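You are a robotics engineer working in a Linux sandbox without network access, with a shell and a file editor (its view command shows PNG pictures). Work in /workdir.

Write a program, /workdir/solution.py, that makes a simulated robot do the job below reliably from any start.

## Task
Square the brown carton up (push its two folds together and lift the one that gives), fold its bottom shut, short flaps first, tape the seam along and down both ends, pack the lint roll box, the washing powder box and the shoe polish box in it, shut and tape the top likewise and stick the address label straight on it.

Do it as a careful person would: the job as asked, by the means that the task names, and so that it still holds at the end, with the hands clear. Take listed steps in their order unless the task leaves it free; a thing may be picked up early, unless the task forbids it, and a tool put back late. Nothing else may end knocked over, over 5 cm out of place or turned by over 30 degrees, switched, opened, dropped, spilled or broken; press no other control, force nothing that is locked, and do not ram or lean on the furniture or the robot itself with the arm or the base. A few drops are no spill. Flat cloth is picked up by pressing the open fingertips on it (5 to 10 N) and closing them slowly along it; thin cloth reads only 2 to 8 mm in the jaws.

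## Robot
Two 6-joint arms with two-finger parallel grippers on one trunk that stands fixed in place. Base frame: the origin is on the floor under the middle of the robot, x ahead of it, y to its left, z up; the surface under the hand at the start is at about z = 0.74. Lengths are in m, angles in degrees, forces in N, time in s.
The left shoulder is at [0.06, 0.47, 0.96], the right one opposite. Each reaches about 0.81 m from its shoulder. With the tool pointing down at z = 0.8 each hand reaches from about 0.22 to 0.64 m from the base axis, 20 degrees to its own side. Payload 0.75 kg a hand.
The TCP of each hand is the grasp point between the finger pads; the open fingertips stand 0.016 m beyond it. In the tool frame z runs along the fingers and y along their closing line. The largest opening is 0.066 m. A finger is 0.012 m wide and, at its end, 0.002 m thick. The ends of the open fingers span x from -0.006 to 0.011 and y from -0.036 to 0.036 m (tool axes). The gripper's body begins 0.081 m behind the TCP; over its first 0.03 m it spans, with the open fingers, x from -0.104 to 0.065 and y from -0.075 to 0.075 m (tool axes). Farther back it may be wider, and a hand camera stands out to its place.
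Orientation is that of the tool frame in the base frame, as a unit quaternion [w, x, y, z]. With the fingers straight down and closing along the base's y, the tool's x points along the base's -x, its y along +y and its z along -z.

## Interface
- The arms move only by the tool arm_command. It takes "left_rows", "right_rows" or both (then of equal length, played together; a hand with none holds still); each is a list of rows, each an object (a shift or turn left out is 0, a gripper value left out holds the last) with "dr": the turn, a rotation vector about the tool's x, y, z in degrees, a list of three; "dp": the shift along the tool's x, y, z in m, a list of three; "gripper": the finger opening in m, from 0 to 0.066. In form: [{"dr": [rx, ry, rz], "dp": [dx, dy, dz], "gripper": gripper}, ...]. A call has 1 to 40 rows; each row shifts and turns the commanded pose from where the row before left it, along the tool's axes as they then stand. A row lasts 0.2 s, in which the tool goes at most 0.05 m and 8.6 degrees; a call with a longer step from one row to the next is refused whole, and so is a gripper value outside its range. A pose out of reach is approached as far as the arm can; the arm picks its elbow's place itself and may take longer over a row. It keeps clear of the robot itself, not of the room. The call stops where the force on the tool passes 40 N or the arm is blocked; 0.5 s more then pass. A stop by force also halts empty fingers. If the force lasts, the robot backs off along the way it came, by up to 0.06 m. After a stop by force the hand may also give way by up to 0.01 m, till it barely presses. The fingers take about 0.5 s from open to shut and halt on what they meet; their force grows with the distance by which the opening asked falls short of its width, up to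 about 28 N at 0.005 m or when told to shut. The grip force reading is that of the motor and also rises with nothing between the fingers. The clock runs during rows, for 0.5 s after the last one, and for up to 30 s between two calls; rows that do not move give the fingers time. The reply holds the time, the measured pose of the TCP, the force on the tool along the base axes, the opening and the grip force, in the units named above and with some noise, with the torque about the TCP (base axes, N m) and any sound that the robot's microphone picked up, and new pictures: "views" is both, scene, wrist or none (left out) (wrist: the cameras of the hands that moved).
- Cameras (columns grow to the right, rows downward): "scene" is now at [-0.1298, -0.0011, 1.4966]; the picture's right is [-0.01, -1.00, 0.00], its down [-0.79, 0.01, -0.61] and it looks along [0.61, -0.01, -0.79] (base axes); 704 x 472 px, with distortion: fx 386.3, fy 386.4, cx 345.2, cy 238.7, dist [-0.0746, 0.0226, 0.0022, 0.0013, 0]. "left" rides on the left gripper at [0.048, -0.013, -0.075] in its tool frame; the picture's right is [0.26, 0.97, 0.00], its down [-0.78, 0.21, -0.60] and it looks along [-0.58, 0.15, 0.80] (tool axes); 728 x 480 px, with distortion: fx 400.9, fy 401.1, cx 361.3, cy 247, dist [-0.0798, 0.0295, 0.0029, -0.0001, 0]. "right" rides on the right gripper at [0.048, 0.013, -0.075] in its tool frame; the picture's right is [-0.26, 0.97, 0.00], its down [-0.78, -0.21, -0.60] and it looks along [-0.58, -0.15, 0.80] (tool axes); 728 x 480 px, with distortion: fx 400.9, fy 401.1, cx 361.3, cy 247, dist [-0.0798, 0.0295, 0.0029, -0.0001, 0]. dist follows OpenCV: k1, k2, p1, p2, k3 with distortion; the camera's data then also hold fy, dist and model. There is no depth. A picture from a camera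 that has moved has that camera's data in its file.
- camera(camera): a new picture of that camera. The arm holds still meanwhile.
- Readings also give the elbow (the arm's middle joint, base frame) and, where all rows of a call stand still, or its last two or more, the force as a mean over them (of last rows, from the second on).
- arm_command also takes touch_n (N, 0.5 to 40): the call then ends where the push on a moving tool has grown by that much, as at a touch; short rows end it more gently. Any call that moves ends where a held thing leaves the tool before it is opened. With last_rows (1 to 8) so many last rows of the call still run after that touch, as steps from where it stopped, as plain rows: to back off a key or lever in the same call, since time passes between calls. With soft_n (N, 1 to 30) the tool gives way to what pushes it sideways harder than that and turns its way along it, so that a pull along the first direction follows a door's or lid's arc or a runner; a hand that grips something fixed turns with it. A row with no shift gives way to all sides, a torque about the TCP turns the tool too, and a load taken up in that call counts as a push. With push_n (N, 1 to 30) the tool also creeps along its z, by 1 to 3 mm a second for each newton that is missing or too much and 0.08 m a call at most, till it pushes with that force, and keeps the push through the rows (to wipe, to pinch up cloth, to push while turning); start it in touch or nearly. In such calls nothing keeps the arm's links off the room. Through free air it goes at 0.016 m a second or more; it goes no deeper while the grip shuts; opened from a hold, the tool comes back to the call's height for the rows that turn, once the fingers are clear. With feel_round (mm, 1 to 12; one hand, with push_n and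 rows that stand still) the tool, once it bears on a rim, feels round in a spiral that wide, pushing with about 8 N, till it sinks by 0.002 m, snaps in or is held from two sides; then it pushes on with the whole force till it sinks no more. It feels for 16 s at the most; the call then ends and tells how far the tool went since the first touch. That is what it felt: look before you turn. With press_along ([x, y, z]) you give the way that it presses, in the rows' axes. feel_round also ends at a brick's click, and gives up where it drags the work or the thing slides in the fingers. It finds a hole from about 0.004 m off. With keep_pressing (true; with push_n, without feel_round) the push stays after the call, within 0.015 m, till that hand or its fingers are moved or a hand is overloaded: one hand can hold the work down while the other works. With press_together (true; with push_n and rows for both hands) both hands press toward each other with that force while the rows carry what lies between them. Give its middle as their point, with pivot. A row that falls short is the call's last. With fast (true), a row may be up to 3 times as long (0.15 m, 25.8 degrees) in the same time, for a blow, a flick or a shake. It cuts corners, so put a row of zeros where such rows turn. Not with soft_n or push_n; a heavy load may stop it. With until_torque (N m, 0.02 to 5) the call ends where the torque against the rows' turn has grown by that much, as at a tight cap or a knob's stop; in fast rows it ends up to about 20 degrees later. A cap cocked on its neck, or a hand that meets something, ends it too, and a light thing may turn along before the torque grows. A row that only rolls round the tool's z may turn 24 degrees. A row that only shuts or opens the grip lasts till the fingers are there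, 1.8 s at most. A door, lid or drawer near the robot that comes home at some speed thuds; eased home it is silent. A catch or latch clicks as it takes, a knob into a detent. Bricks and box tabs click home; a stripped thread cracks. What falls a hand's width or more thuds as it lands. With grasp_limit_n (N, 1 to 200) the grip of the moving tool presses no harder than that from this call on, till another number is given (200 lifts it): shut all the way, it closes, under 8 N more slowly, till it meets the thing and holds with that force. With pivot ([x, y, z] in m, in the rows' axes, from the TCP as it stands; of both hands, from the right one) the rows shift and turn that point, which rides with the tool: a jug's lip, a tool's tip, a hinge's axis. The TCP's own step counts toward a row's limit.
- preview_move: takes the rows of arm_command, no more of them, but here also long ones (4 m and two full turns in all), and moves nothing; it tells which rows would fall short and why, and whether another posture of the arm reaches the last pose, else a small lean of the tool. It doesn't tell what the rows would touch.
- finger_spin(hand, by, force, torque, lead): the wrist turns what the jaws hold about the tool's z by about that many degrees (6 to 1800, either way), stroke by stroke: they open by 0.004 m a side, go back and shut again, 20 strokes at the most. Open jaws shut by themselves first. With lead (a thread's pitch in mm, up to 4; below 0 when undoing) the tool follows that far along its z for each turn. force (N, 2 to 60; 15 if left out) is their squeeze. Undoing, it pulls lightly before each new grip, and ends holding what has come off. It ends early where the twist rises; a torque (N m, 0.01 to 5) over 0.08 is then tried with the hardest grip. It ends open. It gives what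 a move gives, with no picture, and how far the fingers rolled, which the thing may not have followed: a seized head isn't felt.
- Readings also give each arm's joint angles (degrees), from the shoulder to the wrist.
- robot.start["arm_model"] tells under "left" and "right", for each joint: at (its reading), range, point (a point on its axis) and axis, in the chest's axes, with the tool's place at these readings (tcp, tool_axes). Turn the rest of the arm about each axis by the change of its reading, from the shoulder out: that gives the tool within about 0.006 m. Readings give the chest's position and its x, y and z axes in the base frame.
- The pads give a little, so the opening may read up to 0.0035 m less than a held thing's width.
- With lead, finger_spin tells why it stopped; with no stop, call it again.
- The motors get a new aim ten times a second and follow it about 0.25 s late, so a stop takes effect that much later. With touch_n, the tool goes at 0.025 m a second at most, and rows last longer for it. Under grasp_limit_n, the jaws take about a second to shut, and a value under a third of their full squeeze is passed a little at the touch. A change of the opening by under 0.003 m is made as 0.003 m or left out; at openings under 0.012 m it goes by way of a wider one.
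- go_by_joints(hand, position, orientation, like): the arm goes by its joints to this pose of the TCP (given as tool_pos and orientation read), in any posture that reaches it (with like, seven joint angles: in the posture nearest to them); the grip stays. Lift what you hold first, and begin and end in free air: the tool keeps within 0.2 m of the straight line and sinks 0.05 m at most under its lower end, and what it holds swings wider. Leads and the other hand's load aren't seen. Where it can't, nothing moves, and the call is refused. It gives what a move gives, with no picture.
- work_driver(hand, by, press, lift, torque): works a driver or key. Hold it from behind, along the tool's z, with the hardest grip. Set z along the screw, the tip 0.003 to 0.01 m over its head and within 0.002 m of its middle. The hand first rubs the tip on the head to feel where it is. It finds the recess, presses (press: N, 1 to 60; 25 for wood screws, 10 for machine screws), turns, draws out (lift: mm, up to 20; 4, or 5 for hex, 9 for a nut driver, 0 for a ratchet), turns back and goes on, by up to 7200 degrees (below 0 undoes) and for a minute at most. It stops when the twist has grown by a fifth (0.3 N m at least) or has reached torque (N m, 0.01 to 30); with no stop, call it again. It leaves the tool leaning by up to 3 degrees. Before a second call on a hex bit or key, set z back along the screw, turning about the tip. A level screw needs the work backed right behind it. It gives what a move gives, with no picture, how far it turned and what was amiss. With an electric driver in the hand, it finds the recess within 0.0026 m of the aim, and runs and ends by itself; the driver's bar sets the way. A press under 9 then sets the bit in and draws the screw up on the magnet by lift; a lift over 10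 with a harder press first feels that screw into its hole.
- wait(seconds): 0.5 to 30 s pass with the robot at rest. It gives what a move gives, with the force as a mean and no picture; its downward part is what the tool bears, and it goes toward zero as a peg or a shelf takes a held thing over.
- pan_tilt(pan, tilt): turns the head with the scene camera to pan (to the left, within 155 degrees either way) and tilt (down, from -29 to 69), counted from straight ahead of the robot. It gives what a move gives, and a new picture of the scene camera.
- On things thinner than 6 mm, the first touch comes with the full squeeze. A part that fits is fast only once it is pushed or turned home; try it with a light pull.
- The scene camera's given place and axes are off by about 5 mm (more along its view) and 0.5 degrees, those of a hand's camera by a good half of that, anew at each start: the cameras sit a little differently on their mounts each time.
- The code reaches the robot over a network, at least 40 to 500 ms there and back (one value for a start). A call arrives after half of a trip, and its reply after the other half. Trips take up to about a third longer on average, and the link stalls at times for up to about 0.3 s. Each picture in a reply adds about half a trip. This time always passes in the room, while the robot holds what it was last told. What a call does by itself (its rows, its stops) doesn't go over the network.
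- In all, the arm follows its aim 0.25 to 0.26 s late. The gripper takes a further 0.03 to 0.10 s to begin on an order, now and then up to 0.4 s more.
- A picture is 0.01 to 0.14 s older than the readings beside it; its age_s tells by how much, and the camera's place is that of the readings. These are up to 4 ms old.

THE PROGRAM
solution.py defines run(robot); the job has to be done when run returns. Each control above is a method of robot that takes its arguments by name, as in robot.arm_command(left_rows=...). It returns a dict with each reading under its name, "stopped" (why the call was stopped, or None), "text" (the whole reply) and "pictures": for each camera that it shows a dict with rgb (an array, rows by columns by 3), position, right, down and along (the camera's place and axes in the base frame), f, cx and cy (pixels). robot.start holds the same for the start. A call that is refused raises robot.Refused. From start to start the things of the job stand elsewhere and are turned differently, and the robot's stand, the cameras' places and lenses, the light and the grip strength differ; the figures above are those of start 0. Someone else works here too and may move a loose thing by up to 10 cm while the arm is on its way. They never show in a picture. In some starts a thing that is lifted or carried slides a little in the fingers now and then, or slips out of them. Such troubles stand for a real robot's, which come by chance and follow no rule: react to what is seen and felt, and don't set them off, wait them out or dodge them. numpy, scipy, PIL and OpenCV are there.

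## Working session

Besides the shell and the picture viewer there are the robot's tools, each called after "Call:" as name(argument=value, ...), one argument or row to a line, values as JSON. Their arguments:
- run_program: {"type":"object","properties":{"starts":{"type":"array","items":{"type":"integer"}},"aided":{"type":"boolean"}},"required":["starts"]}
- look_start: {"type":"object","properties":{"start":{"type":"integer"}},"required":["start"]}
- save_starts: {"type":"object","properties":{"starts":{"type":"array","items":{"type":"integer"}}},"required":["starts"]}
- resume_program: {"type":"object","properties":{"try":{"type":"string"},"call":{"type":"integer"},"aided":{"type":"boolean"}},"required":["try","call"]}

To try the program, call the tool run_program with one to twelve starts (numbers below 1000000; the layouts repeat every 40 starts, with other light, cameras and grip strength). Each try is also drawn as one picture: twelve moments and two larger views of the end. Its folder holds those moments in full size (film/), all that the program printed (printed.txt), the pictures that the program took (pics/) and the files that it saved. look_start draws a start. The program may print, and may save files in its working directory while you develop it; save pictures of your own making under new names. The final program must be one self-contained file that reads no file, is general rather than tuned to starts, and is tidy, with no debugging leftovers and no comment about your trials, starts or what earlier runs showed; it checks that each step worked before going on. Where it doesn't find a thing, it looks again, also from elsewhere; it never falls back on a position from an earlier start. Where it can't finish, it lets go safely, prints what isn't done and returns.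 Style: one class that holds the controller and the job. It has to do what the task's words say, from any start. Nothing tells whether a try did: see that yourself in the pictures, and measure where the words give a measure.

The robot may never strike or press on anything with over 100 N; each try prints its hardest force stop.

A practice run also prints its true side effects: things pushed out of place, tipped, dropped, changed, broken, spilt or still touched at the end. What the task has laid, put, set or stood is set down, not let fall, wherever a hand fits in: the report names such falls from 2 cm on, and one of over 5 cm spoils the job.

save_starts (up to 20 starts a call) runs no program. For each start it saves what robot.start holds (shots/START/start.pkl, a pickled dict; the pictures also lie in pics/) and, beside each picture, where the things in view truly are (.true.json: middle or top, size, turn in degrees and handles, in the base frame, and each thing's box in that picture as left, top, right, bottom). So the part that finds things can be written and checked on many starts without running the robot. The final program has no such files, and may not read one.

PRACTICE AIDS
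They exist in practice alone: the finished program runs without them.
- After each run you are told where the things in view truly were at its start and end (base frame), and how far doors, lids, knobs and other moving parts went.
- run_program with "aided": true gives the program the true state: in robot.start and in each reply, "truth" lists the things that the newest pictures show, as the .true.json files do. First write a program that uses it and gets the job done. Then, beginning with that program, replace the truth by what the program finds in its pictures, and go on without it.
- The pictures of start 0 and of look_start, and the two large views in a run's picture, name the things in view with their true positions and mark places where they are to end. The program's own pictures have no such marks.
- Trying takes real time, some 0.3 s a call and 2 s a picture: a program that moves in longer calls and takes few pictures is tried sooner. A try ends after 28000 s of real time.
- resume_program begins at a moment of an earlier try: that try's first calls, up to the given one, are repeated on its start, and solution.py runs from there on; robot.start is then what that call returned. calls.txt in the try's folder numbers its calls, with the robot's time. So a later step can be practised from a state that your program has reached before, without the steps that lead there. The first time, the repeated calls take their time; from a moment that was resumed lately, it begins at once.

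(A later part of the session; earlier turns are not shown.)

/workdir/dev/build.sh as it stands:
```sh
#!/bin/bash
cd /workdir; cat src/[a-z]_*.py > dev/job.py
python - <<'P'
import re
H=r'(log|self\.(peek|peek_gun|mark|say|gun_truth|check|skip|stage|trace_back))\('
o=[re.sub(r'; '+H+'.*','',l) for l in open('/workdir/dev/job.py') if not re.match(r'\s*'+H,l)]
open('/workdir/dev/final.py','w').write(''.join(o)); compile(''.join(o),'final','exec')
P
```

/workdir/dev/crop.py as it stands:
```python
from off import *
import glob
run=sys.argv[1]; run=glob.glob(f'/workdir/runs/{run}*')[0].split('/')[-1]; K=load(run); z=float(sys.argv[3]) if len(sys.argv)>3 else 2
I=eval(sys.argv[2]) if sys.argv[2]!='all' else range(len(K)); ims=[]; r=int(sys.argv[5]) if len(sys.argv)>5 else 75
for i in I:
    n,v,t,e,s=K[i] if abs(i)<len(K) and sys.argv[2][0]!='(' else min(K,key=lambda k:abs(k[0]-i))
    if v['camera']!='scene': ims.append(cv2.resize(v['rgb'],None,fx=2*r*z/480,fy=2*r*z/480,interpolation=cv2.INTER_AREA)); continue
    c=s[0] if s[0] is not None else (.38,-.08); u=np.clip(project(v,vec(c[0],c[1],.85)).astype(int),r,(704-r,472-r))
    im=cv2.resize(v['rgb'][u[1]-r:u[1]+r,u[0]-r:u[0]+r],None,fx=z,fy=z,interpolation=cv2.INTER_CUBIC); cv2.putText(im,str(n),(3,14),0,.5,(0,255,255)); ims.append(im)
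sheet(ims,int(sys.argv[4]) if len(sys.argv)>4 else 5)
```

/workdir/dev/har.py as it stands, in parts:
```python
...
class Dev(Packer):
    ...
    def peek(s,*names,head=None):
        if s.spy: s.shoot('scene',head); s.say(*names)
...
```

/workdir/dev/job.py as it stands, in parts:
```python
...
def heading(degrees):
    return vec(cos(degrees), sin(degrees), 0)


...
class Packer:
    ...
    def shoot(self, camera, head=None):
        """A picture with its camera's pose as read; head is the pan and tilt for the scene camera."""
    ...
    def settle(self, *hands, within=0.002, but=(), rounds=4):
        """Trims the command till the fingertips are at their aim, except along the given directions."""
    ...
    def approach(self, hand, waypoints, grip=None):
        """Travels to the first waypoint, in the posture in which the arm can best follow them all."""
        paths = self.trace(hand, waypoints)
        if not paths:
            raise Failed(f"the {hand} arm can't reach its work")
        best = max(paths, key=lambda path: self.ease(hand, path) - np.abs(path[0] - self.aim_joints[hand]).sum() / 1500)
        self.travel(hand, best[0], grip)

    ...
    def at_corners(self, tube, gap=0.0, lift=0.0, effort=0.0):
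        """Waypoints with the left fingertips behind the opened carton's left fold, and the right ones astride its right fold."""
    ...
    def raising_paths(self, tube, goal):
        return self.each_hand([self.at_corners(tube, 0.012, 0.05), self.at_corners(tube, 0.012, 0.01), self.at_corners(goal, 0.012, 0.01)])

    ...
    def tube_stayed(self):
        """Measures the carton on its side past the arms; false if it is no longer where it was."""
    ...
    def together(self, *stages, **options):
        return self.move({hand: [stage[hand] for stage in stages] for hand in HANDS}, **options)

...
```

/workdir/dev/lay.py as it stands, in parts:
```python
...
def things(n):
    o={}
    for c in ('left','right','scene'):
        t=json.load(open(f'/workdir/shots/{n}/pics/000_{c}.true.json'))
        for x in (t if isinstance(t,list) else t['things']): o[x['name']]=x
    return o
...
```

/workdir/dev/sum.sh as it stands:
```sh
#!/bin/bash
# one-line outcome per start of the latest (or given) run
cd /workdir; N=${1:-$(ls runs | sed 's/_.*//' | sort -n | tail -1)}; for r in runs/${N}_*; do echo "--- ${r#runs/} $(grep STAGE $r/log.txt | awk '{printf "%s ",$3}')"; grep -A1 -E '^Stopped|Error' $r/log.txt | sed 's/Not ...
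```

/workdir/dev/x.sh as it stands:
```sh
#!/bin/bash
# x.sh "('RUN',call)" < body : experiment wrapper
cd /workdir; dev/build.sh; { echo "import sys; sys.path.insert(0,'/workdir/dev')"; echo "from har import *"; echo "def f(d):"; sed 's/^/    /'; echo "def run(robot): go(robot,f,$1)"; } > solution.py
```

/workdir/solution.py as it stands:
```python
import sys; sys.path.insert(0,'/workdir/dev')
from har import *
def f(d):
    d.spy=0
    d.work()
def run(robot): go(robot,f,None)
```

Call:
run_program(
  starts=[49,50,54,51],
  aided=true,
)

```text
start 49: the program ran to its end; ended at 523 s after 237 calls; force stops 4, the hardest at 46 N; side effects: none; picture: runs/162_start49/film.png
truly, at the start (base frame, m): brown carton middle [0.32, 0.053, 0.742], turned -113.0 degrees; lint roll box middle [0.545, 0.121, 0.763], turned 88.0 degrees; brown carton inside top [0.279, 0.071, 0.818], turned -113.0 degrees; washing powder box middle [0.552, 0.036, 0.76], turned 70.0 degrees; shoe polish box middle [0.512, -0.14, 0.758], turned -145.0 degrees; address label middle [0.483, 0.277, 0.815], turned -64.0 degrees; label feeder middle [0.507, 0.289, 0.777], turned -64.0 degrees; brown carton back top flap middle [0.344, -0.119, 0.751], turned to 0.0 degrees (shut 90.0, open 0.0); brown carton back wall middle [0.262, -0.085, 0.751], turned to 178.0 degrees (shut 90.0, open 0.0); brown carton front top flap middle [0.402, 0.019, 0.742], turned to 0.0 degrees (shut 90.0, open 0.0); brown carton left wall middle [0.333, 0.086, 0.748], turned to 2.0 degrees (shut 90.0, open 0.0); brown carton left top flap middle [0.412, 0.053, 0.748], turned to 0.0 degrees (shut 90.0, open 0.0); brown carton back bottom flap middle [0.18, -0.05, 0.751], turned to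 0.0 degrees (shut 90.0, open 0.0); brown carton left bottom flap middle [0.255, 0.119, 0.748], turned to 0.0 degrees (shut 90.0, open 0.0); brown carton front bottom flap middle [0.238, 0.088, 0.742], turned to 0.0 degrees (shut 90.0, open 0.0); twin castor middle [0.455, 0.533, 0.784], turned -90.0 degrees
truly, at the end (base frame, m): brown carton middle [0.363, 0.005, 0.742], turned -84.0 degrees; lint roll box middle [0.545, 0.121, 0.763], turned 88.0 degrees; brown carton inside top [0.318, 0.001, 0.818], turned -84.0 degrees; washing powder box middle [0.552, 0.036, 0.76], turned 70.0 degrees; shoe polish box middle [0.588, -0.137, 0.758], turned 147.0 degrees; address label middle [0.483, 0.277, 0.815], turned -64.0 degrees; twin castor middle [0.455, 0.533, 0.784], turned -90.0 degrees; twin castor middle [0.455, 0.609, 0.784], turned -90.0 degrees; twin castor middle [0.535, 0.533, 0.784], turned -90.0 degrees; twin castor middle [0.535, 0.609, 0.784], turned -90.0 degrees; castor block middle [0.495, 0.58, 0.753], turned -90.0 degrees; red tape gun middle [0.447, -0.358, 0.769], turned 2.0 degrees; label feeder middle [0.507, 0.289, 0.777], turned -64.0 degrees
truly, parts that move: brown carton back top flap turns from 90 (shut) to 0 (open) degrees: 0 at the start, 0 to 0.1 on the way, 0.1 at the end; brown carton back wall turns from 90 (shut) to 0 (open) degrees: 178 at the start, 107.4 to 178 on the way, 166.8 at the end; brown carton front top flap turns from 90 (shut) to 0 (open) degrees: 0 at the start, 0 to 0.2 on the way, 0.1 at the end; brown carton left wall turns from 90 (shut) to 0 (open) degrees: 2 at the start, 2 to 72.6 on the way, 13.2 at the end; brown carton left top flap turns from 90 (shut) to 0 (open) degrees: 0 at the start, 0 to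 0 on the way, 0 at the end; brown carton back bottom flap turns from 90 (shut) to 0 (open) degrees: 0 at the start, 0 to 0.1 on the way, 0.1 at the end; brown carton left bottom flap turns from 90 (shut) to 0 (open) degrees: 0 at the start, 0 to 0 on the way, 0 at the end; brown carton front bottom flap turns from 90 (shut) to 0 (open) degrees: 0 at the start, 0 to 0.2 on the way, 0.1 at the end

start 50: the program ran to its end; ended at 1951 s after 909 calls; force stops 0; side effects: none; picture: runs/162_start50/film.png
truly, at the start (base frame, m): brown carton middle [0.326, -0.072, 0.742], turned -104.0 degrees; lint roll box middle [0.51, 0.05, 0.763], turned -106.0 degrees; brown carton inside top [0.283, -0.062, 0.818], turned -104.0 degrees; washing powder box middle [0.553, -0.218, 0.76], turned 90.0 degrees; shoe polish box middle [0.576, -0.126, 0.758], turned 1.0 degrees; address label middle [0.465, 0.208, 0.815], turned -94.0 degrees; brown carton back top flap middle [0.378, -0.239, 0.751], turned to 0.0 degrees (shut 90.0, open 0.0); red tape gun middle [0.42, -0.368, 0.769], turned 5.0 degrees; brown carton back wall middle [0.291, -0.218, 0.751], turned to 178.0 degrees (shut 90.0, open 0.0); brown carton back bottom flap middle [0.205, -0.197, 0.751], turned to 0.0 degrees (shut 90.0, open 0.0); brown carton front top flap middle [0.413, -0.093, 0.742], turned to 0.0 degrees (shut 90.0, open 0.0); brown carton left top flap middle [0.417, -0.058, 0.748], turned to 0.0 degrees (shut 90.0, open 0.0); brown carton left wall middle [0.334, -0.038, 0.748], turned to 2.0 degrees (shut 90.0, open 0.0); brown carton left bottom flap middle [0.252, -0.018, 0.748], turned to 0.0 degrees (shut 90.0, open 0.0); label feeder middle [0.491, 0.206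, 0.777], turned -94.0 degrees; brown carton front bottom flap middle [0.24, -0.051, 0.742], turned to 0.0 degrees (shut 90.0, open 0.0)
truly, at the end (base frame, m): brown carton middle [0.441, -0.068, 0.792], turned -43.0 degrees; address label middle [0.4, -0.106, 0.845], turned -133.0 degrees; twin castor middle [0.455, 0.509, 0.784], turned -90.0 degrees; twin castor middle [0.455, 0.432, 0.784], turned -90.0 degrees; twin castor middle [0.535, 0.508, 0.784], turned -90.0 degrees; red tape gun middle [0.412, -0.372, 0.769], turned 2.0 degrees; twin castor middle [0.535, 0.432, 0.784], turned -90.0 degrees; castor block middle [0.495, 0.48, 0.753], turned -90.0 degrees; brown carton back top flap middle [0.364, -0.154, 0.843], turned to 90.2 degrees (shut 90.0, open 0.0)
truly, parts that move: brown carton back top flap turns from 90 (shut) to 0 (open) degrees: 0 at the start, -1.8 to 90.6 on the way, 90.2 at the end; brown carton back wall turns from 90 (shut) to 0 (open) degrees: 178 at the start, 45 to 178 on the way, 91.3 at the end; brown carton back bottom flap turns from 90 (shut) to 0 (open) degrees: 0 at the start, -8.3 to 90.3 on the way, 90.2 at the end; brown carton front top flap turns from 90 (shut) to 0 (open) degrees: 0 at the start, -82 to 90.3 on the way, 90.3 at the end; brown carton left top flap turns from 90 (shut) to 0 (open) degrees: 0 at the start, -11.9 to 93.7 on the way, 89.9 at the end; brown carton left wall turns from 90 (shut) to 0 (open) degrees: 2 at the start, 2 to 135 on the way, 88.7 at the end; brown carton left bottom flap turns from 90 (shut) to 0 (open) degrees: 0 at the start, -11.4 to 95 on the way, 89.8 at the end; brown carton front bottom flap turns from 90 (shut) to 0 (open) degrees: 0 at the start, -1.7 to 90.6 on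 the way, 90.1 at the end

start 54: the program ran to its end; ended at 1831 s after 938 calls; force stops 0; side effects: none; picture: runs/162_start54/film.png
truly, at the start (base frame, m): brown carton middle [0.355, -0.045, 0.742], turned -90.0 degrees; lint roll box middle [0.613, 0.039, 0.763], turned -170.0 degrees; brown carton inside top [0.31, -0.045, 0.818], turned -90.0 degrees; washing powder box middle [0.528, -0.092, 0.76], turned 0.0 degrees; shoe polish box middle [0.525, -0.308, 0.758], turned -160.0 degrees; address label middle [0.5, 0.17, 0.815], turned -90.0 degrees; brown carton back wall middle [0.355, -0.195, 0.751], turned to 178.0 degrees (shut 90.0, open 0.0); brown carton back top flap middle [0.444, -0.195, 0.751], turned to 0.0 degrees (shut 90.0, open 0.0); brown carton left wall middle [0.355, -0.01, 0.748], turned to 2.0 degrees (shut 90.0, open 0.0); brown carton left bottom flap middle [0.27, -0.01, 0.748], turned to 0.0 degrees (shut 90.0, open 0.0); brown carton back bottom flap middle [0.266, -0.195, 0.751], turned to 0.0 degrees (shut 90.0, open 0.0); brown carton left top flap middle [0.44, -0.01, 0.748], turned to 0.0 degrees (shut 90.0, open 0.0); label feeder middle [0.526, 0.17, 0.777], turned -90.0 degrees; brown carton front bottom flap middle [0.266, -0.045, 0.742], turned to 0.0 degrees (shut 90.0, open 0.0); brown carton front top flap middle [0.444, -0.045, 0.742], turned to 0.0 degrees (shut 90.0, open 0.0); red tape gun middle [0.394, -0.453, 0.769], turned 5.0 degrees
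truly, at the end (base frame, m): brown carton middle [0.447, -0.091, 0.792], turned -46.0 degrees; address label middle [0.407, -0.131, 0.845], turned -136.0 degrees; red tape gun middle [0.38, -0.449, 0.769], turned 7.0 degrees; twin castor middle [0.505, 0.508, 0.784], turned -90.0 degrees; twin castor middle [0.505, 0.432, 0.784], turned -90.0 degrees; twin castor middle [0.585, 0.508, 0.784], turned -90.0 degrees; twin castor middle [0.585, 0.432, 0.784], turned -90.0 degrees; castor block middle [0.545, 0.48, 0.753], turned -90.0 degrees; brown carton back top flap middle [0.368, -0.175, 0.843], turned to 90.2 degrees (shut 90.0, open 0.0); brown carton back wall middle [0.34, -0.202, 0.792], turned to 92.3 degrees (shut 90.0, open 0.0)
truly, parts that move: brown carton back wall turns from 90 (shut) to 0 (open) degrees: 178 at the start, 45 to 178 on the way, 92.3 at the end; brown carton back top flap turns from 90 (shut) to 0 (open) degrees: 0 at the start, -1.5 to 90.3 on the way, 90.2 at the end; brown carton left wall turns from 90 (shut) to 0 (open) degrees: 2 at the start, 2 to 135 on the way, 87.7 at the end; brown carton left bottom flap turns from 90 (shut) to 0 (open) degrees: 0 at the start, -13.3 to 103.2 on the way, 89.8 at the end; brown carton back bottom flap turns from 90 (shut) to 0 (open) degrees: 0 at the start, -7.7 to 90.3 on the way, 90.2 at the end; brown carton left top flap turns from 90 (shut) to 0 (open) degrees: 0 at the start, -14.7 to 90 on the way, 89.9 at the end; brown carton front bottom flap turns from 90 (shut) to 0 (open) degrees: 0 at the start, -1.5 to 90.7 on the way, 90.1 at the end; brown carton front top flap turns from 90 (shut) to 0 (open) degrees: 0 at the start, -81.8 to 90.3 on the way, 90.3 at the end

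start 51: the program ran to its end; ended at 1815 s after 914 calls; force stops 0; side effects: none; picture: runs/162_start51/film.png
truly, at the start (base frame, m): brown carton middle [0.385, 0.077, 0.742], turned -99.0 degrees; lint roll box middle [0.61, 0.091, 0.763], turned 134.0 degrees; brown carton inside top [0.341, 0.084, 0.818], turned -99.0 degrees; washing powder box middle [0.5, 0.282, 0.76], turned -92.0 degrees; shoe polish box middle [0.57, -0.087, 0.758], turned -52.0 degrees; address label middle [0.6, 0.289, 0.815], turned -94.0 degrees; brown carton back bottom flap middle [0.273, -0.056, 0.751], turned to 0.0 degrees (shut 90.0, open 0.0); brown carton back wall middle [0.36, -0.071, 0.751], turned to 178.0 degrees (shut 90.0, open 0.0); brown carton back top flap middle [0.448, -0.086, 0.751], turned to 0.0 degrees (shut 90.0, open 0.0); brown carton front bottom flap middle [0.298, 0.091, 0.742], turned to 0.0 degrees (shut 90.0, open 0.0); brown carton left bottom flap middle [0.307, 0.125, 0.748], turned to 0.0 degrees (shut 90.0, open 0.0); brown carton left wall middle [0.391, 0.111, 0.748], turned to 2.0 degrees (shut 90.0, open 0.0); brown carton front top flap middle [0.473, 0.062, 0.742], turned to 0.0 degrees (shut 90.0, open 0.0); label feeder middle [0.626, 0.287, 0.777], turned -94.0 degrees; brown carton left top flap middle [0.475, 0.097, 0.748], turned to 0.0 degrees (shut 90.0, open 0.0); twin castor middle [0.555, 0.532, 0.784], turned -90.0 degrees
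truly, at the end (base frame, m): address label middle [0.411, -0.105, 0.845], turned -132.0 degrees; twin castor middle [0.555, 0.532, 0.784], turned -90.0 degrees; twin castor middle [0.555, 0.608, 0.784], turned -90.0 degrees; red tape gun middle [0.517, -0.356, 0.769], turned -5.0 degrees; twin castor middle [0.635, 0.532, 0.784], turned -90.0 degrees; castor block middle [0.595, 0.58, 0.753], turned -90.0 degrees; twin castor middle [0.635, 0.608, 0.784], turned -90.0 degrees; brown carton back top flap middle [0.368, -0.15, 0.843], turned to 90.2 degrees (shut 90.0, open 0.0); brown carton back wall middle [0.342, -0.178, 0.792], turned to 90.3 degrees (shut 90.0, open 0.0)
truly, parts that move: brown carton back bottom flap turns from 90 (shut) to 0 (open) degrees: 0 at the start, -9.6 to 90.3 on the way, 90.1 at the end; brown carton back wall turns from 90 (shut) to 0 (open) degrees: 178 at the start, 45 to 178 on the way, 90.3 at the end; brown carton back top flap turns from 90 (shut) to 0 (open) degrees: 0 at the start, -1.1 to 90.8 on the way, 90.2 at the end; brown carton front bottom flap turns from 90 (shut) to 0 (open) degrees: 0 at the start, 0 to 90.9 on the way, 90 at the end; brown carton left bottom flap turns from 90 (shut) to 0 (open) degrees: 0 at the start, -13.6 to 101.6 on the way, 89.7 at the end; brown carton left wall turns from 90 (shut) to 0 (open) degrees: 2 at the start, 2 to 135 on the way, 89.7 at the end; brown carton front top flap turns from 90 (shut) to 0 (open) degrees: 0 at the start, -84.5 to 90.3 on the way, 90.3 at the end; brown carton left top flap turns from 90 (shut) to 0 (open) degrees: 0 at the start, -13.9 to 96.8 on the way, 89.9 at the end
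```

```bash
cd /workdir; dev/sum.sh; sed -n '/STAGE1/,$p' runs/162_start49/log.txt | cut -c1-220
```

```text
--- 162_start49 86 
Stopped: the carton doesn't stay square. 
square_up < work
== mark 237 FAILED t=522
--- 162_start50 86 215 229 315 381 435 692 785 853 909 
tape [1. 1. 1. 1.]
tape [1. 1. 1. 1.]
--- 162_start51 86 229 243 330 394 479 692 788 855 913 
#142 stopped in row 40 (right hand): the arm was blocked (hand on something outside); the commanded pose is now the meas
tape [1. 1. 1. 1.]
tape [1. 1. 1. 1.]
--- 162_start54 86 158 171 264 331 422 648 742 878 935 
tape [1. 1. 1. 1.]
tape [1.   1.   0.55 1.  ]
tape [1. 1. 1. 1.]
== mark 86 STAGE1 t=151
refine shoe polish box [  0.52   -0.143 125.07 ] [ 0.004 -0.006 -1.114] 0.5870500761297817
carried shoe polish box [ 0.59  -0.14  57.336]
refine shoe polish box [ 0.591 -0.133 57.009] [ 0.001  0.007 -0.327] 0.3649503432945261
refine flat [ 0.295 -0.016 69.723] [ 0.001 -0.     0.572] 0.23241932303327542
#116 l [0.35  0.126 0.75 ] e[ 0  3 -2] F[-2  2  8] w0.000 q[ 50  34 100   0  40   0] r [ 0.24  -0.159  0.751] e[-1 -2 -3] F[-1 -1 10] w0.000 q[ 60  23 123   0  29   0] right hand out of reach, approached as far as the ar
slid flat [ 0.294 -0.016 69.15 ] [ 0.34 -0.06 96.  ]
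#124 T carton:[0.316, 0.025, 0.742] y-87 t0 lw=2
refine flat [ 0.325 -0.048 94.797] [0.001 0.    0.097] 0.2291807070893538
slid flat [ 0.325 -0.048 94.699] [ 0.34 -0.06 96.  ]
#141 T carton:[0.332, 0.011, 0.742] y-86 t0 lw=2
refine flat [ 0.339 -0.06  94.766] [ 0.001 -0.     0.041] 0.2156608372994958
lifts {'left': np.float64(-0.005871923804434798), 'right': np.float64(-0.006651814103369458)}
found tube [ 0.333  0.013 93.754 28.415] 0.28705609619703837
#165 T carton:[0.333, 0.009, 0.742] y-86 t0 lw=2
== mark 165 opened t=330
tube [ 0.334  0.013 93.72  27.86 ] 0.2655436562572423
#171 T carton:[0.333, 0.009, 0.742] y-86 t0 lw=25
found tube [ 0.343 -0.038 96.128  7.497] 0.27996862470847167
#182 T carton:[0.337, -0.04, 0.742] y-84 t0 lw=25
tube [ 0.344 -0.038 96.074  6.898] 0.2641712621401791
#187 T carton:[0.337, -0.04, 0.742] y-84 t0 lw=9
#197 r [ 0.354 -0.144  0.888] e[  5 -40  63] F[ 1 -1  0] w0.039 q[ 35  13 110  37  48   7] stopped in row 13 (right hand): the held thing left the tool; the commanded pose is now the measured one
found tube [ 0.369 -0.031 96.452  4.007] 0.2613816328109115
#202 T carton:[0.366, -0.032, 0.742] y-84 t0 lw=9
tube [ 0.373 -0.028 96.889  0.113] 0.2376921285574045
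#207 T carton:[0.366, -0.032, 0.742] y-84 t0 lw=3
#208 l [0.353 0.097 0.757] e[ 3  0 -1] F[ 1  0 -3] w0.000 q[49 36 96  9 41 49] r [ 0.409 -0.264  0.783] e[ -9 -11 -29] F[2 1 2] w0.040 q[ 15  26 116  50  43 -33] stopped in row 3 (right hand): the force on the tool passe
#209 l [0.358 0.091 0.76 ] e[  0  -6 -14] F[ 2 -3  0] w0.000 q[49 36 96  9 39 49] r [ 0.411 -0.261  0.782] e[-12  -1 -37] F[0 2 4] w0.039 q[ 15  26 117  52  41 -35] stopped in row 9 (right hand): the force on the tool pa
found tube [ 0.372 -0.028 96.458  1.348] 0.28626059401563964
#219 T carton:[0.366, -0.032, 0.742] y-84 t0 lw=3
tube [ 0.373 -0.029 96.731  0.456] 0.23617487748067637
#224 T carton:[0.366, -0.032, 0.742] y-84 t0 lw=3
#228 l [0.356 0.099 0.743] e[  3 -13   3] F[ 3 -3 -2] w0.000 q[49 38 96  9 39 49] r [ 0.4   -0.273  0.751] e[-1 11 -9] F[-1 -1  8] w0.040 q[ 14  31 117  51  41 -33] stopped in row 4 (right hand): the force on the tool pa
#229 l [0.359 0.077 0.755] e[  4 -21  -5] F[ 2 -1  0] w0.000 q[50 38 93  9 40 50] r [ 0.403 -0.271  0.752] e[-16 116 139] F[1 1 0] w0.041 q[ 14  31 116  51  40 -32] stopped in row 4 (right hand): the force on the tool pa
found tube [ 0.372  0.008 96.179  8.564] 0.2833988191607616
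#237 T carton:[0.363, 0.005, 0.742] y-84 t0 lw=3
Stopped: the carton doesn't stay square. Not done: square the carton up, stand it up, fold the bottom, tape the bottom, turn it over, pack the boxes, fold the top, tape the top, stick the label on
square_up < work
== mark 237 FAILED t=522
```

```bash
cd /workdir; dev/x.sh None <<'E'
d.verbose=1
def stages():
    tube = d.things["tube"]
    along = heading(tube[2])
    shift = np.clip(along @ (tube[:3] - d.things["flat"]) + 0.01, 0, max(0, 75 - tube[3]) * 0.004)
    return np.r_[np.linspace(tube, (*(tube[:3] - shift * along), 75), 6), [(*(tube[:3] - shift * along), 92)]]
for hand, path in d.raising_paths(*stages()[[0, -1]]).items():
    d.approach(hand, path, CORNER_OPENING[hand])
d.tube_stayed(); tubes=stages(); log(tubes)
d.together(d.at_corners(tubes[0], 0.012, 0.01)); d.settle(*HANDS); d.peek(); d.shoot('right')
d.together(d.at_corners(tubes[0], 0.012), d.at_corners(tubes[0]), step=0.005, hold=1); d.peek(); d.shoot('right')
for t in tubes[:5]:
    d.together(d.at_corners(t, effort=1), step=0.006, hold=1); d.peek(); d.shoot('right')
E
```

```text
(no output)
```

Call:
resume_program(
  try="162_start49",
  call=165,
  aided=true,
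)

```text
start 49: the program ran to its end; ended at 363 s after 27 calls; force stops 0; side effects: post carton left is still touched; picture: runs/163_start49/film.png
truly, at the start (base frame, m): brown carton middle [0.32, 0.053, 0.742], turned -113.0 degrees; lint roll box middle [0.545, 0.121, 0.763], turned 88.0 degrees; brown carton inside top [0.279, 0.071, 0.818], turned -113.0 degrees; washing powder box middle [0.552, 0.036, 0.76], turned 70.0 degrees; shoe polish box middle [0.512, -0.14, 0.758], turned -145.0 degrees; address label middle [0.483, 0.277, 0.815], turned -64.0 degrees; label feeder middle [0.507, 0.289, 0.777], turned -64.0 degrees; brown carton back top flap middle [0.344, -0.119, 0.751], turned to 0.0 degrees (shut 90.0, open 0.0); brown carton back wall middle [0.262, -0.085, 0.751], turned to 178.0 degrees (shut 90.0, open 0.0); brown carton front top flap middle [0.402, 0.019, 0.742], turned to 0.0 degrees (shut 90.0, open 0.0); brown carton left wall middle [0.333, 0.086, 0.748], turned to 2.0 degrees (shut 90.0, open 0.0); brown carton left top flap middle [0.412, 0.053, 0.748], turned to 0.0 degrees (shut 90.0, open 0.0); brown carton back bottom flap middle [0.18, -0.05, 0.751], turned to 0.0 degrees (shut 90.0, open 0.0); brown carton left bottom flap middle [0.255, 0.119, 0.748], turned to 0.0 degrees (shut 90.0, open 0.0); brown carton front bottom flap middle [0.238, 0.088, 0.742], turned to 0.0 degrees (shut 90.0, open 0.0); twin castor middle [0.455, 0.533, 0.784], turned -90.0 degrees
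truly, at the end (base frame, m): brown carton middle [0.336, -0.028, 0.742], turned -85.0 degrees; lint roll box middle [0.545, 0.121, 0.763], turned 88.0 degrees; brown carton inside top [0.292, -0.032, 0.818], turned -85.0 degrees; washing powder box middle [0.552, 0.036, 0.76], turned 70.0 degrees; shoe polish box middle [0.588, -0.137, 0.758], turned 147.0 degrees; address label middle [0.483, 0.277, 0.815], turned -64.0 degrees; brown carton left wall middle [0.333, 0.01, 0.766], turned to 15.4 degrees (shut 90.0, open 0.0); brown carton left bottom flap middle [0.248, 0.002, 0.766], turned to 0.0 degrees (shut 90.0, open 0.0); brown carton left top flap middle [0.417, 0.018, 0.766], turned to 0.0 degrees (shut 90.0, open 0.0); brown carton back wall middle [0.349, -0.172, 0.786], turned to 164.6 degrees (shut 90.0, open 0.0); brown carton front bottom flap middle [0.248, -0.036, 0.742], turned to 0.2 degrees (shut 90.0, open 0.0); brown carton front top flap middle [0.425, -0.02, 0.742], turned to 0.2 degrees (shut 90.0, open 0.0); brown carton back bottom flap middle [0.261, -0.18, 0.786], turned to 0.0 degrees (shut 90.0, open 0.0); brown carton right bottom flap middle [0.268, -0.218, 0.762], turned to 0.0 degrees (shut 90.0, open 0.0); brown carton back top flap middle [0.438, -0.164, 0.786], turned to 0.0 degrees (shut 90.0, open 0.0); red tape gun middle [0.408, -0.361, 0.769], turned 8.0 degrees
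truly, parts that move: brown carton back top flap turns from 90 (shut) to 0 (open) degrees: 0 at the start, 0 to 0 on the way, 0 at the end; brown carton back wall turns from 90 (shut) to 0 (open) degrees: 178 at the start, 107.4 to 178 on the way, 164.6 at the end; brown carton front top flap turns from 90 (shut) to 0 (open) degrees: 0 at the start, 0 to 0.2 on the way, 0.2 at the end; brown carton left wall turns from 90 (shut) to 0 (open) degrees: 2 at the start, 2 to 72.6 on the way, 15.4 at the end; brown carton left top flap turns from 90 (shut) to 0 (open) degrees: 0 at the start, 0 to 0 on the way, 0 at the end; brown carton back bottom flap turns from 90 (shut) to 0 (open) degrees: 0 at the start, 0 to 0 on the way, 0 at the end; brown carton left bottom flap turns from 90 (shut) to 0 (open) degrees: 0 at the start, 0 to 0 on the way, 0 at the end; brown carton front bottom flap turns from 90 (shut) to 0 (open) degrees: 0 at the start, 0 to 0.2 on the way, 0.2 at the end
```

```bash
cd /workdir; cut -c1-220 runs/163*/log.txt; cd dev; python crop.py 163 'range(1,13)' 1.6 4 90
```

```text
resumed /workdir/runs/162_start49/log.txt 165
#166 l [0.322 0.142 0.797] e[ 18 375 280] F[0 0 2] w0.000 q[ 48  23 110  10  40  45]
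#168 r [ 0.341 -0.521  1.082] e[ 2  1 -5] F[-2  0 -1] w0.041 q[-10 -21 105   0  85   0]
#169 r [ 0.347 -0.216  0.861] e[  -7 -297  217] F[ 1 -1  2] w0.041 q[ 26   9 122  41  44  -7]
tube [ 0.334  0.013 93.704 28.26 ] 0.2667071528497597
#171 T carton:[0.333, 0.009, 0.742] y-86 t0 lw=25
[[ 0.334  0.013 93.729 28.338]
 [ 0.335 -0.004 93.729 37.67 ]
 [ 0.336 -0.02  93.729 47.003]
 [ 0.337 -0.037 93.729 56.335]
 [ 0.338 -0.054 93.729 65.668]
 [ 0.339 -0.07  93.729 75.   ]
 [ 0.339 -0.07  93.729 92.   ]]
#172 l [0.325 0.14  0.76 ] e[ 1  0 -1] F[ 0 -1  1] w0.000 q[ 48  28 110  11  35  43] r [ 0.348 -0.216  0.82 ] e[1 0 1] F[0 0 2] w0.041 q[ 26  15 124  47  39 -15]
#173 T carton:[0.333, 0.01, 0.742] y-86 t0 lw=24
#175 l [0.326 0.128 0.749] e[ 0  0 -1] F[-4  3  1] w0.000 q[ 49  31 108  11  34  44] r [ 0.349 -0.204  0.811] e[-1  1  0] F[-3 -2  1] w0.041 q[ 28  17 123  49  37 -14]
#176 T carton:[0.333, 0.015, 0.742] y-86 t0 lw=20
#178 l [0.321 0.118 0.752] e[ 5  9 -3] F[-2  2  1] w0.000 q[ 50  31 107  11  34  44] r [ 0.344 -0.196  0.812] e[ 4 -8 -1] F[-1  0  2] w0.041 q[ 29  17 123  50  37 -16]
#179 T carton:[0.333, 0.015, 0.742] y-86 t0 lw=20
#181 l [0.325 0.1   0.755] e[ 2 11 -5] F[-4  5  3] w0.000 q[ 51  33 103  11  35  46] r [ 0.342 -0.198  0.832] e[ 6 -8  0] F[ 0  1 -4] w0.041 q[ 29  14 123  46  40 -11]
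#182 T carton:[0.334, 0.009, 0.742] y-86 t0 lw=19
#184 l [0.326 0.083 0.756] e[ 3 11 -5] F[-2  4  2] w0.000 q[ 53  34 100  10  37  48] r [ 0.342 -0.2    0.849] e[ 6 -7  2] F[ 0  0 -4] w0.041 q[ 29  12 122  43  42  -7]
#185 T carton:[0.335, -0.002, 0.742] y-86 t0 lw=18
#187 l [0.327 0.067 0.756] e[ 3 11 -5] F[-2  5  2] w0.000 q[54 36 96  9 39 50] r [ 0.342 -0.198  0.864] e[ 6 -6  1] F[ 0  1 -3] w0.041 q[ 29  10 121  42  44  -5]
#188 T carton:[0.336, -0.016, 0.742] y-86 t0 lw=17
#190 l [0.326 0.05  0.756] e[ 5 11 -4] F[ 1 -1  3] w0.000 q[54 36 97 16 33 44] r [ 0.342 -0.196  0.875] e[ 5 -6  3] F[ 0  0 -3] w0.041 q[ 29   9 120  40  45  -2]
#191 T carton:[0.336, -0.028, 0.742] y-85 t0 lw=15
```

View /workdir/tmp/m.png

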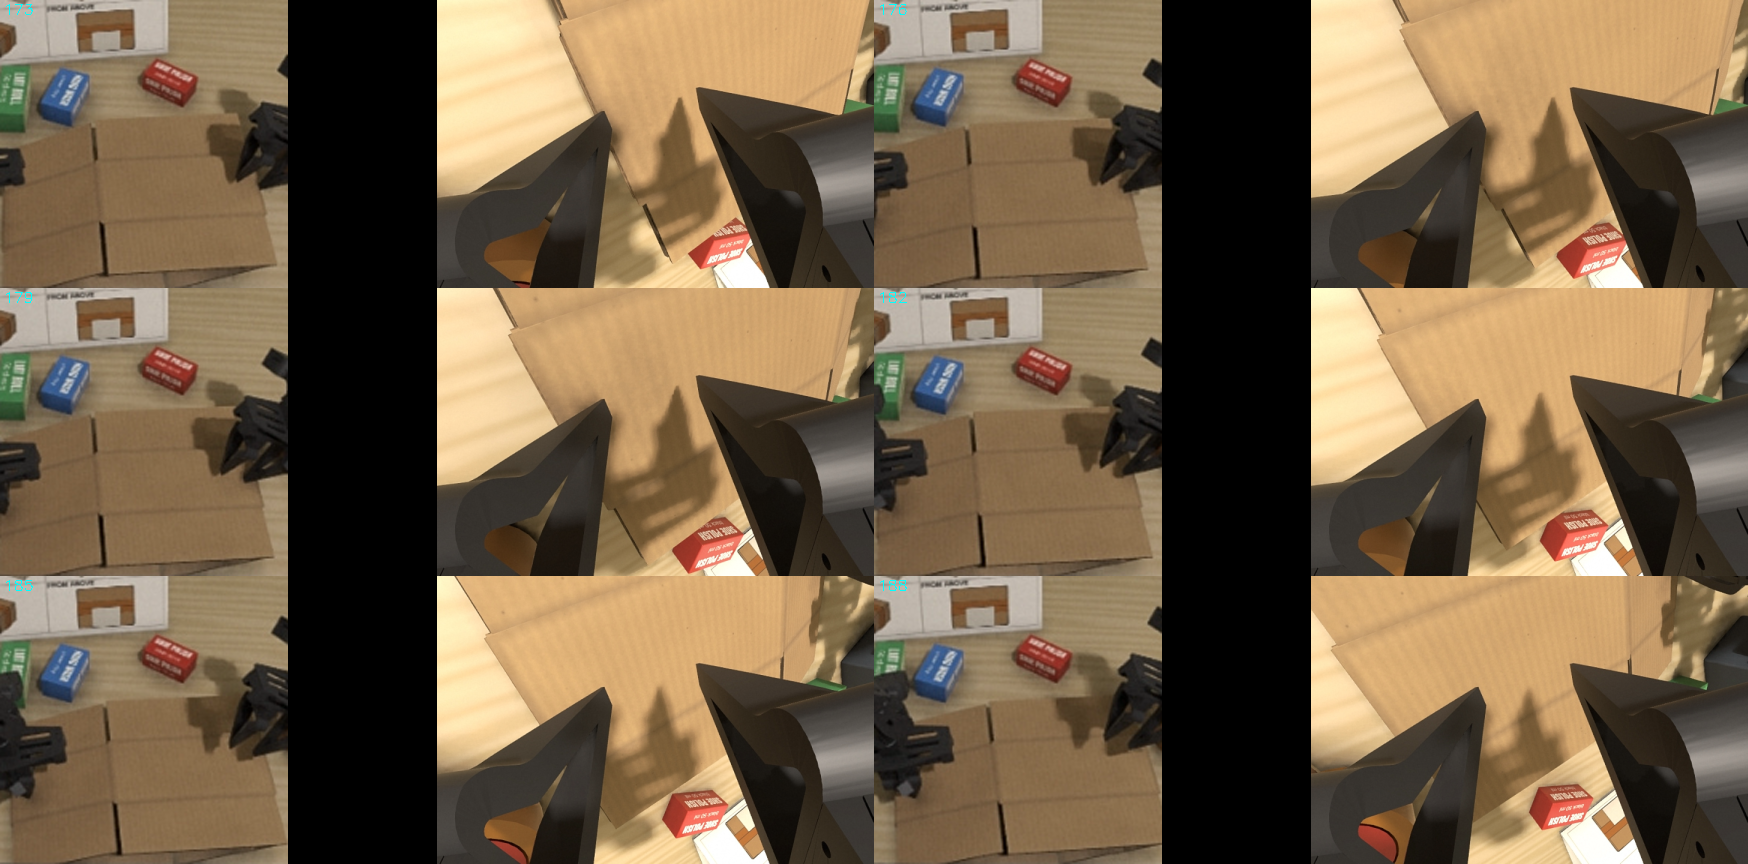

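```bash
cd /workdir; for s in 50 51 54; do echo "-- $s"; sed -n '/STAGE1 /,/STAGE3/p' runs/162_start$s/log.txt | grep -vE "box|^slid" | cut -c1-200; done; sed -n '/STAGE8/,/STAGE9/p' runs/162_start54/log.txt | cut -c1-170
```

```text
-- 50
== mark 86 STAGE1 t=148
refine flat [ 0.31  -0.146 78.163] [-0.     0.001  0.15 ] 0.2288682074334168
#142 T carton:[0.326, -0.072, 0.742] y-104 t0 lw=2
refine flat [ 0.342 -0.039 82.168] [-0.     0.     0.088] 0.2514767893625072
#160 T carton:[0.326, -0.072, 0.742] y-104 t0 lw=2
refine flat [ 0.333 -0.076 94.708] [-0.004  0.002 -1.2  ] 0.21067153587060272
lifts {'left': np.float64(-0.005366978478996587), 'right': np.float64(-0.0054210559471122854)}
found tube [ 0.33  -0.002 94.057 29.189] 0.2933858730116261
#181 T carton:[0.332, -0.003, 0.742] y-86 t0 lw=2
== mark 181 opened t=353
tube [ 0.33  -0.002 94.026 28.708] 0.2639972327381823
#187 T carton:[0.332, -0.003, 0.742] y-86 t0 lw=25
found tube [ 0.341 -0.056 94.945  8.77 ] 0.29092132550337485
#198 T carton:[0.336, -0.055, 0.742] y-85 t0 lw=12
tube [ 0.344 -0.056 94.644  7.214] 0.2756555641193532
#203 T carton:[0.336, -0.055, 0.742] y-85 t0 lw=12
found tube [ 0.34  -0.081 94.819 80.777] 0.3096910589971661
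#215 T carton:[0.34, -0.083, 0.742] y-85 t0 lw=12
== mark 215 STAGE2 t=462
tube [ 0.344 -0.081 94.655 80.494] 0.2943479458510028
#220 T carton:[0.34, -0.083, 0.742] y-85 t0 lw=81
pinch 0.0192
carton [  0.343  -0.078  95.838 -14.424   0.      0.      0.      0.   ] 0.26436007400320005
#229 T carton:[0.264, -0.066, 0.866] y-85 t90 lw=76
== mark 229 STAGE3 t=494
-- 51
== mark 86 STAGE1 t=130
refine flat [ 0.369 -0.003 80.396] [0.    0.002 0.356] 0.22711013289624607
lifts {'left': np.float64(-0.0026647896408064087), 'right': np.float64(-0.004924026376699642)}
found tube [ 0.392  0.078 78.709  1.844] 0.29329146375292386
#108 T carton:[0.391, 0.085, 0.742] y-100 t0 lw=2
refine flat [ 0.374  0.003 79.145] [ 0.     0.    -0.072] 0.27173194465145256
#126 T carton:[0.344, 0.002, 0.742] y-76 t0 lw=2
refine flat [  0.357  -0.075 102.877] [-0.    -0.001 -0.151] 0.2398584597990538
lifts {'left': np.float64(-0.003349098284437302), 'right': np.float64(-0.005112365511097172)}
#142 l [0.32  0.122 0.744] e[ -6 -12   5] F[-2  3  1] w0.000 q[ 49  30 112  16  26  50] r [ 0.414 -0.199  0.884] e[-42  59   6] F[4 3 0] w0.032 q[36 21 93  4 64 26] stopped in row 40 (right hand): the
found tube [  0.358   0.006 106.12   -0.828] 0.2679217548222938
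#149 T carton:[0.356, 0.009, 0.742] y-73 t0 lw=2
refine flat [  0.373  -0.067 105.948] [ 0.    -0.    -0.102] 0.25855042020732233
#169 T carton:[0.347, 0.001, 0.742] y-78 t0 lw=2
refine flat [  0.359  -0.076 101.21 ] [ 0.     0.    -0.093] 0.23319371404226594
lifts {'left': np.float64(-0.0032192722486471537), 'right': np.float64(-0.005000246888396398)}
found tube [  0.348  -0.001 100.43   27.435] 0.288253355627092
#193 T carton:[0.352, 0.001, 0.742] y-79 t0 lw=2
== mark 193 opened t=365
tube [  0.349   0.    100.339  25.575] 0.25642307371197476
#199 T carton:[0.352, 0.001, 0.742] y-79 t0 lw=25
found tube [  0.363  -0.052 101.503   4.016] 0.3111508037479469
#212 T carton:[0.36, -0.047, 0.742] y-78 t0 lw=25
tube [  0.364  -0.05  101.579   3.936] 0.30457007959689897
#217 T carton:[0.36, -0.047, 0.742] y-78 t0 lw=8
found tube [  0.367  -0.088 101.879  81.431] 0.35913351505383423
#229 T carton:[0.372, -0.083, 0.742] y-77 t0 lw=8
== mark 229 STAGE2 t=454
tube [  0.367  -0.088 101.945  81.354] 0.3474468317127887
#235 T carton:[0.372, -0.083, 0.742] y-77 t0 lw=81
pinch 0.0142
carton [  0.341  -0.075  96.969 -19.448   0.      0.      0.      0.   ] 0.2670807689082404
#243 T carton:[0.266, -0.053, 0.866] y-84 t90 lw=72
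== mark 243 STAGE3 t=483
-- 54
== mark 86 STAGE1 t=126
refine flat [ 0.349 -0.115 90.652] [-0.001 -0.001  0.216] 0.210072494380216
lifts {'left': np.float64(-0.00721674576999376), 'right': np.float64(-0.006943127157433282)}
found tube [ 0.356 -0.04  89.812 23.733] 0.27664806284726423
#140 T carton:[0.358, -0.044, 0.742] y-91 t0 lw=25
== mark 140 opened t=239
tube [ 0.356 -0.042 89.42  24.744] 0.26223347772493005
#146 T carton:[0.358, -0.044, 0.742] y-91 t0 lw=25
found tube [ 0.353 -0.119 89.178 77.361] 0.3195778387546427
#158 T carton:[0.359, -0.123, 0.742] y-91 t0 lw=77
== mark 158 STAGE2 t=281
tube [ 0.352 -0.119 89.21  77.681] 0.3204589774887729
#163 T carton:[0.359, -0.123, 0.742] y-91 t0 lw=77
pinch 0.015
carton [  0.334  -0.076  96.623 -23.538   0.      0.      0.      0.   ] 0.25340136977658206
#171 T carton:[0.259, -0.056, 0.866] y-84 t90 lw=69
== mark 171 STAGE3 t=334
== mark 742 STAGE8 t=1394
least swing 28
refine gun [ 0.382 -0.442  8.344] [ 0.001 -0.003  0.387] 0.3797068435510841
pinch 0.0222
== mark 756 raised t=1417
stayed [  0.392  -0.142 134.204   0.985  90.     90.     90.     90.   ] 0.4280242618774503
#759 T KB=90 KT=90 carton:[0.447, -0.091, 0.792] y-46 t90 fB=90 fT=90 lB=90 lT=90 lw=88 rB=90 rT=96
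gun [33.744  2.265 -0.126 -0.012 -0.004] 0.48039396677504603
#762 T gun sw 32.6 play -0.2 grip [-0.005  0.001 -0.008] roller s,t,z [-0.159  0.008  0.043] lean 15 C [ 0.392 -0.144] -46.0 90 w0.0217 N31 F4.3,-6.5 e [ 1 -1 -3]
== mark 762 ready t=1429
#764 r [ 0.555 -0.288  0.981] e[ 1 -1 -2] F[-3 -4 -4] w0.023 q[  6  22  81  41  66 -46] heard: rip
lead 0.0020079437352351005 0.002214440353499769
#765 r [ 0.554 -0.286  1.019] e[ 0 -2  3] F[ 6 -2 -7] w0.023 q[  7  21  76  38  70 -40] heard: rip
lead 0.005636686187351384 -0.00027190986552005914
lead 0.014685766990296828 0.004290470100422966
lead 0.022454454008188213 0.004609819457390502
#768 r [ 0.531 -0.263  1.039] e[-1  0  3] F[7 2 2] w0.022 q[ 12  14  80  33  66 -35] heard: rip
lead -0.0005919256877278483 -0.0024280254846893445
#769 r [ 0.493 -0.227  1.038] e[0 2 4] F[6 1 5] w0.022 q[ 18   9  87  31  61 -31] heard: rip
== mark 769 half t=1444
#776 r [ 0.313 -0.041  1.051] e[ 3 -2  6] F[ 0 -5 -2] w0.022 q[ 75  13  82 -41  70  32] heard: rip, rip, rip, rip, rip
== mark 776 edge t=1465
lead 0.006000932086216364 -0.006322233362548252
#777 r [0.248 0.029 1.017] e[ 0 -1  3] F[ 0 -7 -2] w0.022 q[ 89  34  64 -56  88  34] heard: rip, rip
lead 0.0016956527875938018 -0.0035912192245823316
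lead 0.002257156941657633 -0.0038551227780462827
lead 0.007856070213619875 -0.01068446045096566
#782 r [0.21  0.073 0.944] e[-18   4  -4] F[ 0  0 -3] w0.022 q[ 95  64  35 -75 105  21] heard: rip
#783 r [0.208 0.074 0.916] e[-15   4  -9] F[ 0 -2  4] w0.022 q[ 96  67  37 -76 104  21] heard: rip
#784 r [0.224 0.052 0.995] e[  1   0 -10] F[ 0 -3 -3] w0.022 q[ 89  33  64 -48  81  42] heard: rip
#785 r [ 0.541 -0.306  1.085] e[0 0 3] F[-6 -1 -6] w0.022 q[ 10   6  84  27  59 -40] heard: snap
fallen ((array([ 0.383, -0.438,  9.143]), 0), np.float64(0.44230729976298766)) ((array([ 0.384, -0.438,  9.024]), 0), np.float64(0.4394594727183009)) ((array([ 0.374, -0.
#797 T KB=90 KT=90 carton:[0.448, -0.091, 0.792] y-46 t90 fB=90 fT=90 gun:[0.383, -0.446, 0.769] y9 t0 lB=90 lT=90 lw=88 rB=90 rT=96
carton [  0.392  -0.142 134.204   0.985  90.     90.     90.     90.   ] 0.41372077048718947
#801 T KB=90 KT=90 carton:[0.448, -0.091, 0.792] y-46 t90 fB=90 fT=90 lB=90 lT=90 lw=88 rB=90 rT=96
tape [1.   1.   0.55 1.  ]
stayed [  0.392  -0.142 134.204   0.985  90.     90.     90.     90.   ] 0.38502093219174516
#810 T KB=90 KT=90 carton:[0.448, -0.091, 0.792] y-46 t90 fB=90 fT=90 lB=90 lT=90 lw=88 rB=90 rT=96
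press [ 0.765  3.349 -7.048]
least swing 28
refine gun [ 0.384 -0.442  9.459] [ 0.001 -0.004  0.317] 0.3794258068956648
pinch 0.0222
== mark 828 raised t=1585
stayed [  0.393  -0.143 134.45    0.739  90.     90.     90.     90.   ] 0.42947435021957237
#831 T KB=90 KT=90 carton:[0.448, -0.091, 0.792] y-46 t90 fB=90 fT=90 lB=90 lT=90 lw=88 rB=90 rT=96
gun [33.291  1.451 -0.063 -0.015 -0.004] 0.4863800321650421
#834 T gun sw 32.4 play -0.1 grip [-0.007  0.001 -0.008] roller s,t,z [-0.161  0.007  0.039] lean 15 C [ 0.393 -0.144] -46.0 90 w0.0217 N32 F4.6,-5.9 e [-1  0  0]
== mark 834 ready t=1597
#837 r [ 0.555 -0.29   0.983] e[ 2 -1 -1] F[-2 -4 -5] w0.023 q[  6  23  79  40  68 -45] heard: rip
lead 0.0015016261301337144 0.0005744745902172554
#838 r [ 0.556 -0.288  1.02 ] e[ 1 -2  5] F[ 5 -2 -7] w0.023 q[  7  22  73  38  73 -39] heard: rip
lead 0.005243374944296469 -0.002395465298350191
lead 0.02096021741090239 0.0027359989205731627
#840 r [ 0.531 -0.264  1.04 ] e[1 0 5] F[7 1 3] w0.022 q[ 12  15  78  33  69 -35] heard: rip
lead 0.0018995646285450843 -0.004562312561988052
#841 r [ 0.495 -0.23   1.039] e[0 3 6] F[6 1 3] w0.022 q[ 17  10  86  31  64 -31] heard: rip
== mark 841 half t=1612
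#848 r [ 0.312 -0.042  1.053] e[ 3 -1  6] F[-1 -6 -2] w0.022 q[ 75  13  82 -40  71  31] heard: rip, rip, rip, rip, rip, rip
== mark 848 edge t=1633
lead 0.004577474189099928 -0.006474527257414597
#849 r [0.246 0.027 1.019] e[0 1 3] F[ 0 -7 -2] w0.022 q[ 89  33  64 -55  89  34] heard: rip, rip
lead -0.00033697209169858606 -0.0030565818769918707
lead 0.0003091099298962863 -0.0031369411674787573
lead 0.007064020561472819 -0.010144489172089322
#854 r [0.186 0.077 0.937] e[3 0 4] F[-6 11 -4] w0.023 q[ 98  63  39 -74 104  25] heard: rip
#855 r [0.185 0.078 0.909] e[ 4 -1 -1] F[-5  2 -2] w0.023 q[ 98  65  39 -74 103  28] heard: rip
#856 r [0.224 0.052 0.981] e[-1 -1  7] F[-1 10 -4] w0.023 q[ 89  35  64 -48  82  42] heard: rip
#857 r [ 0.544 -0.309  1.088] e[-2  1  3] F[-5 -2 -7] w0.022 q[  9   7  82  27  61 -41] heard: snap
fallen ((array([ 0.381, -0.442,  7.324]), 0), np.float64(0.43674286238640864)) ((array([ 0.381, -0.443,  7.175]), 0), np.float64(0.4324949991252536)) ((array([ 0.372, -0.
#869 T KB=90 KT=90 carton:[0.448, -0.091, 0.792] y-46 t90 fB=90 fT=90 gun:[0.38, -0.449, 0.769] y7 t0 lB=90 lT=90 lw=88 rB=90 rT=96
carton [  0.393  -0.143 134.45    0.739  90.     90.     90.     90.   ] 0.3992286050370346
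#873 T KB=90 KT=90 carton:[0.448, -0.091, 0.792] y-46 t90 fB=90 fT=90 lB=90 lT=90 lw=88 rB=90 rT=96
tape [1. 1. 1. 1.]
== mark 878 STAGE9 t=1706
```

```bash
cd /workdir; dev/x.sh None <<'E'
d.verbose=1
def stages():
    tube = d.things["tube"].copy(); tube[3]=14
    along = heading(tube[2])
    shift = np.clip(along @ (tube[:3] - d.things["flat"]) + 0.01, 0, max(0, 75 - tube[3]) * 0.004)
    return np.r_[np.linspace(tube, (*(tube[:3] - shift * along), 75), 6), [(*(tube[:3] - shift * along), 92)]]
for hand, path in d.raising_paths(*stages()[[0, -1]]).items():
    d.approach(hand, path, CORNER_OPENING[hand])
d.tube_stayed(); tubes=stages(); log(tubes)
d.together(d.at_corners(tubes[0], 0.012, 0.01)); d.settle(*HANDS); d.peek(); d.shoot('right')
d.together(d.at_corners(tubes[0], 0.012), d.at_corners(tubes[0]), step=0.005, hold=1); d.peek(); d.shoot('right')
for t in tubes:
    d.together(d.at_corners(t, effort=1), step=0.006, hold=1); d.peek(); d.shoot('right')
E
```

```text
(no output)
```

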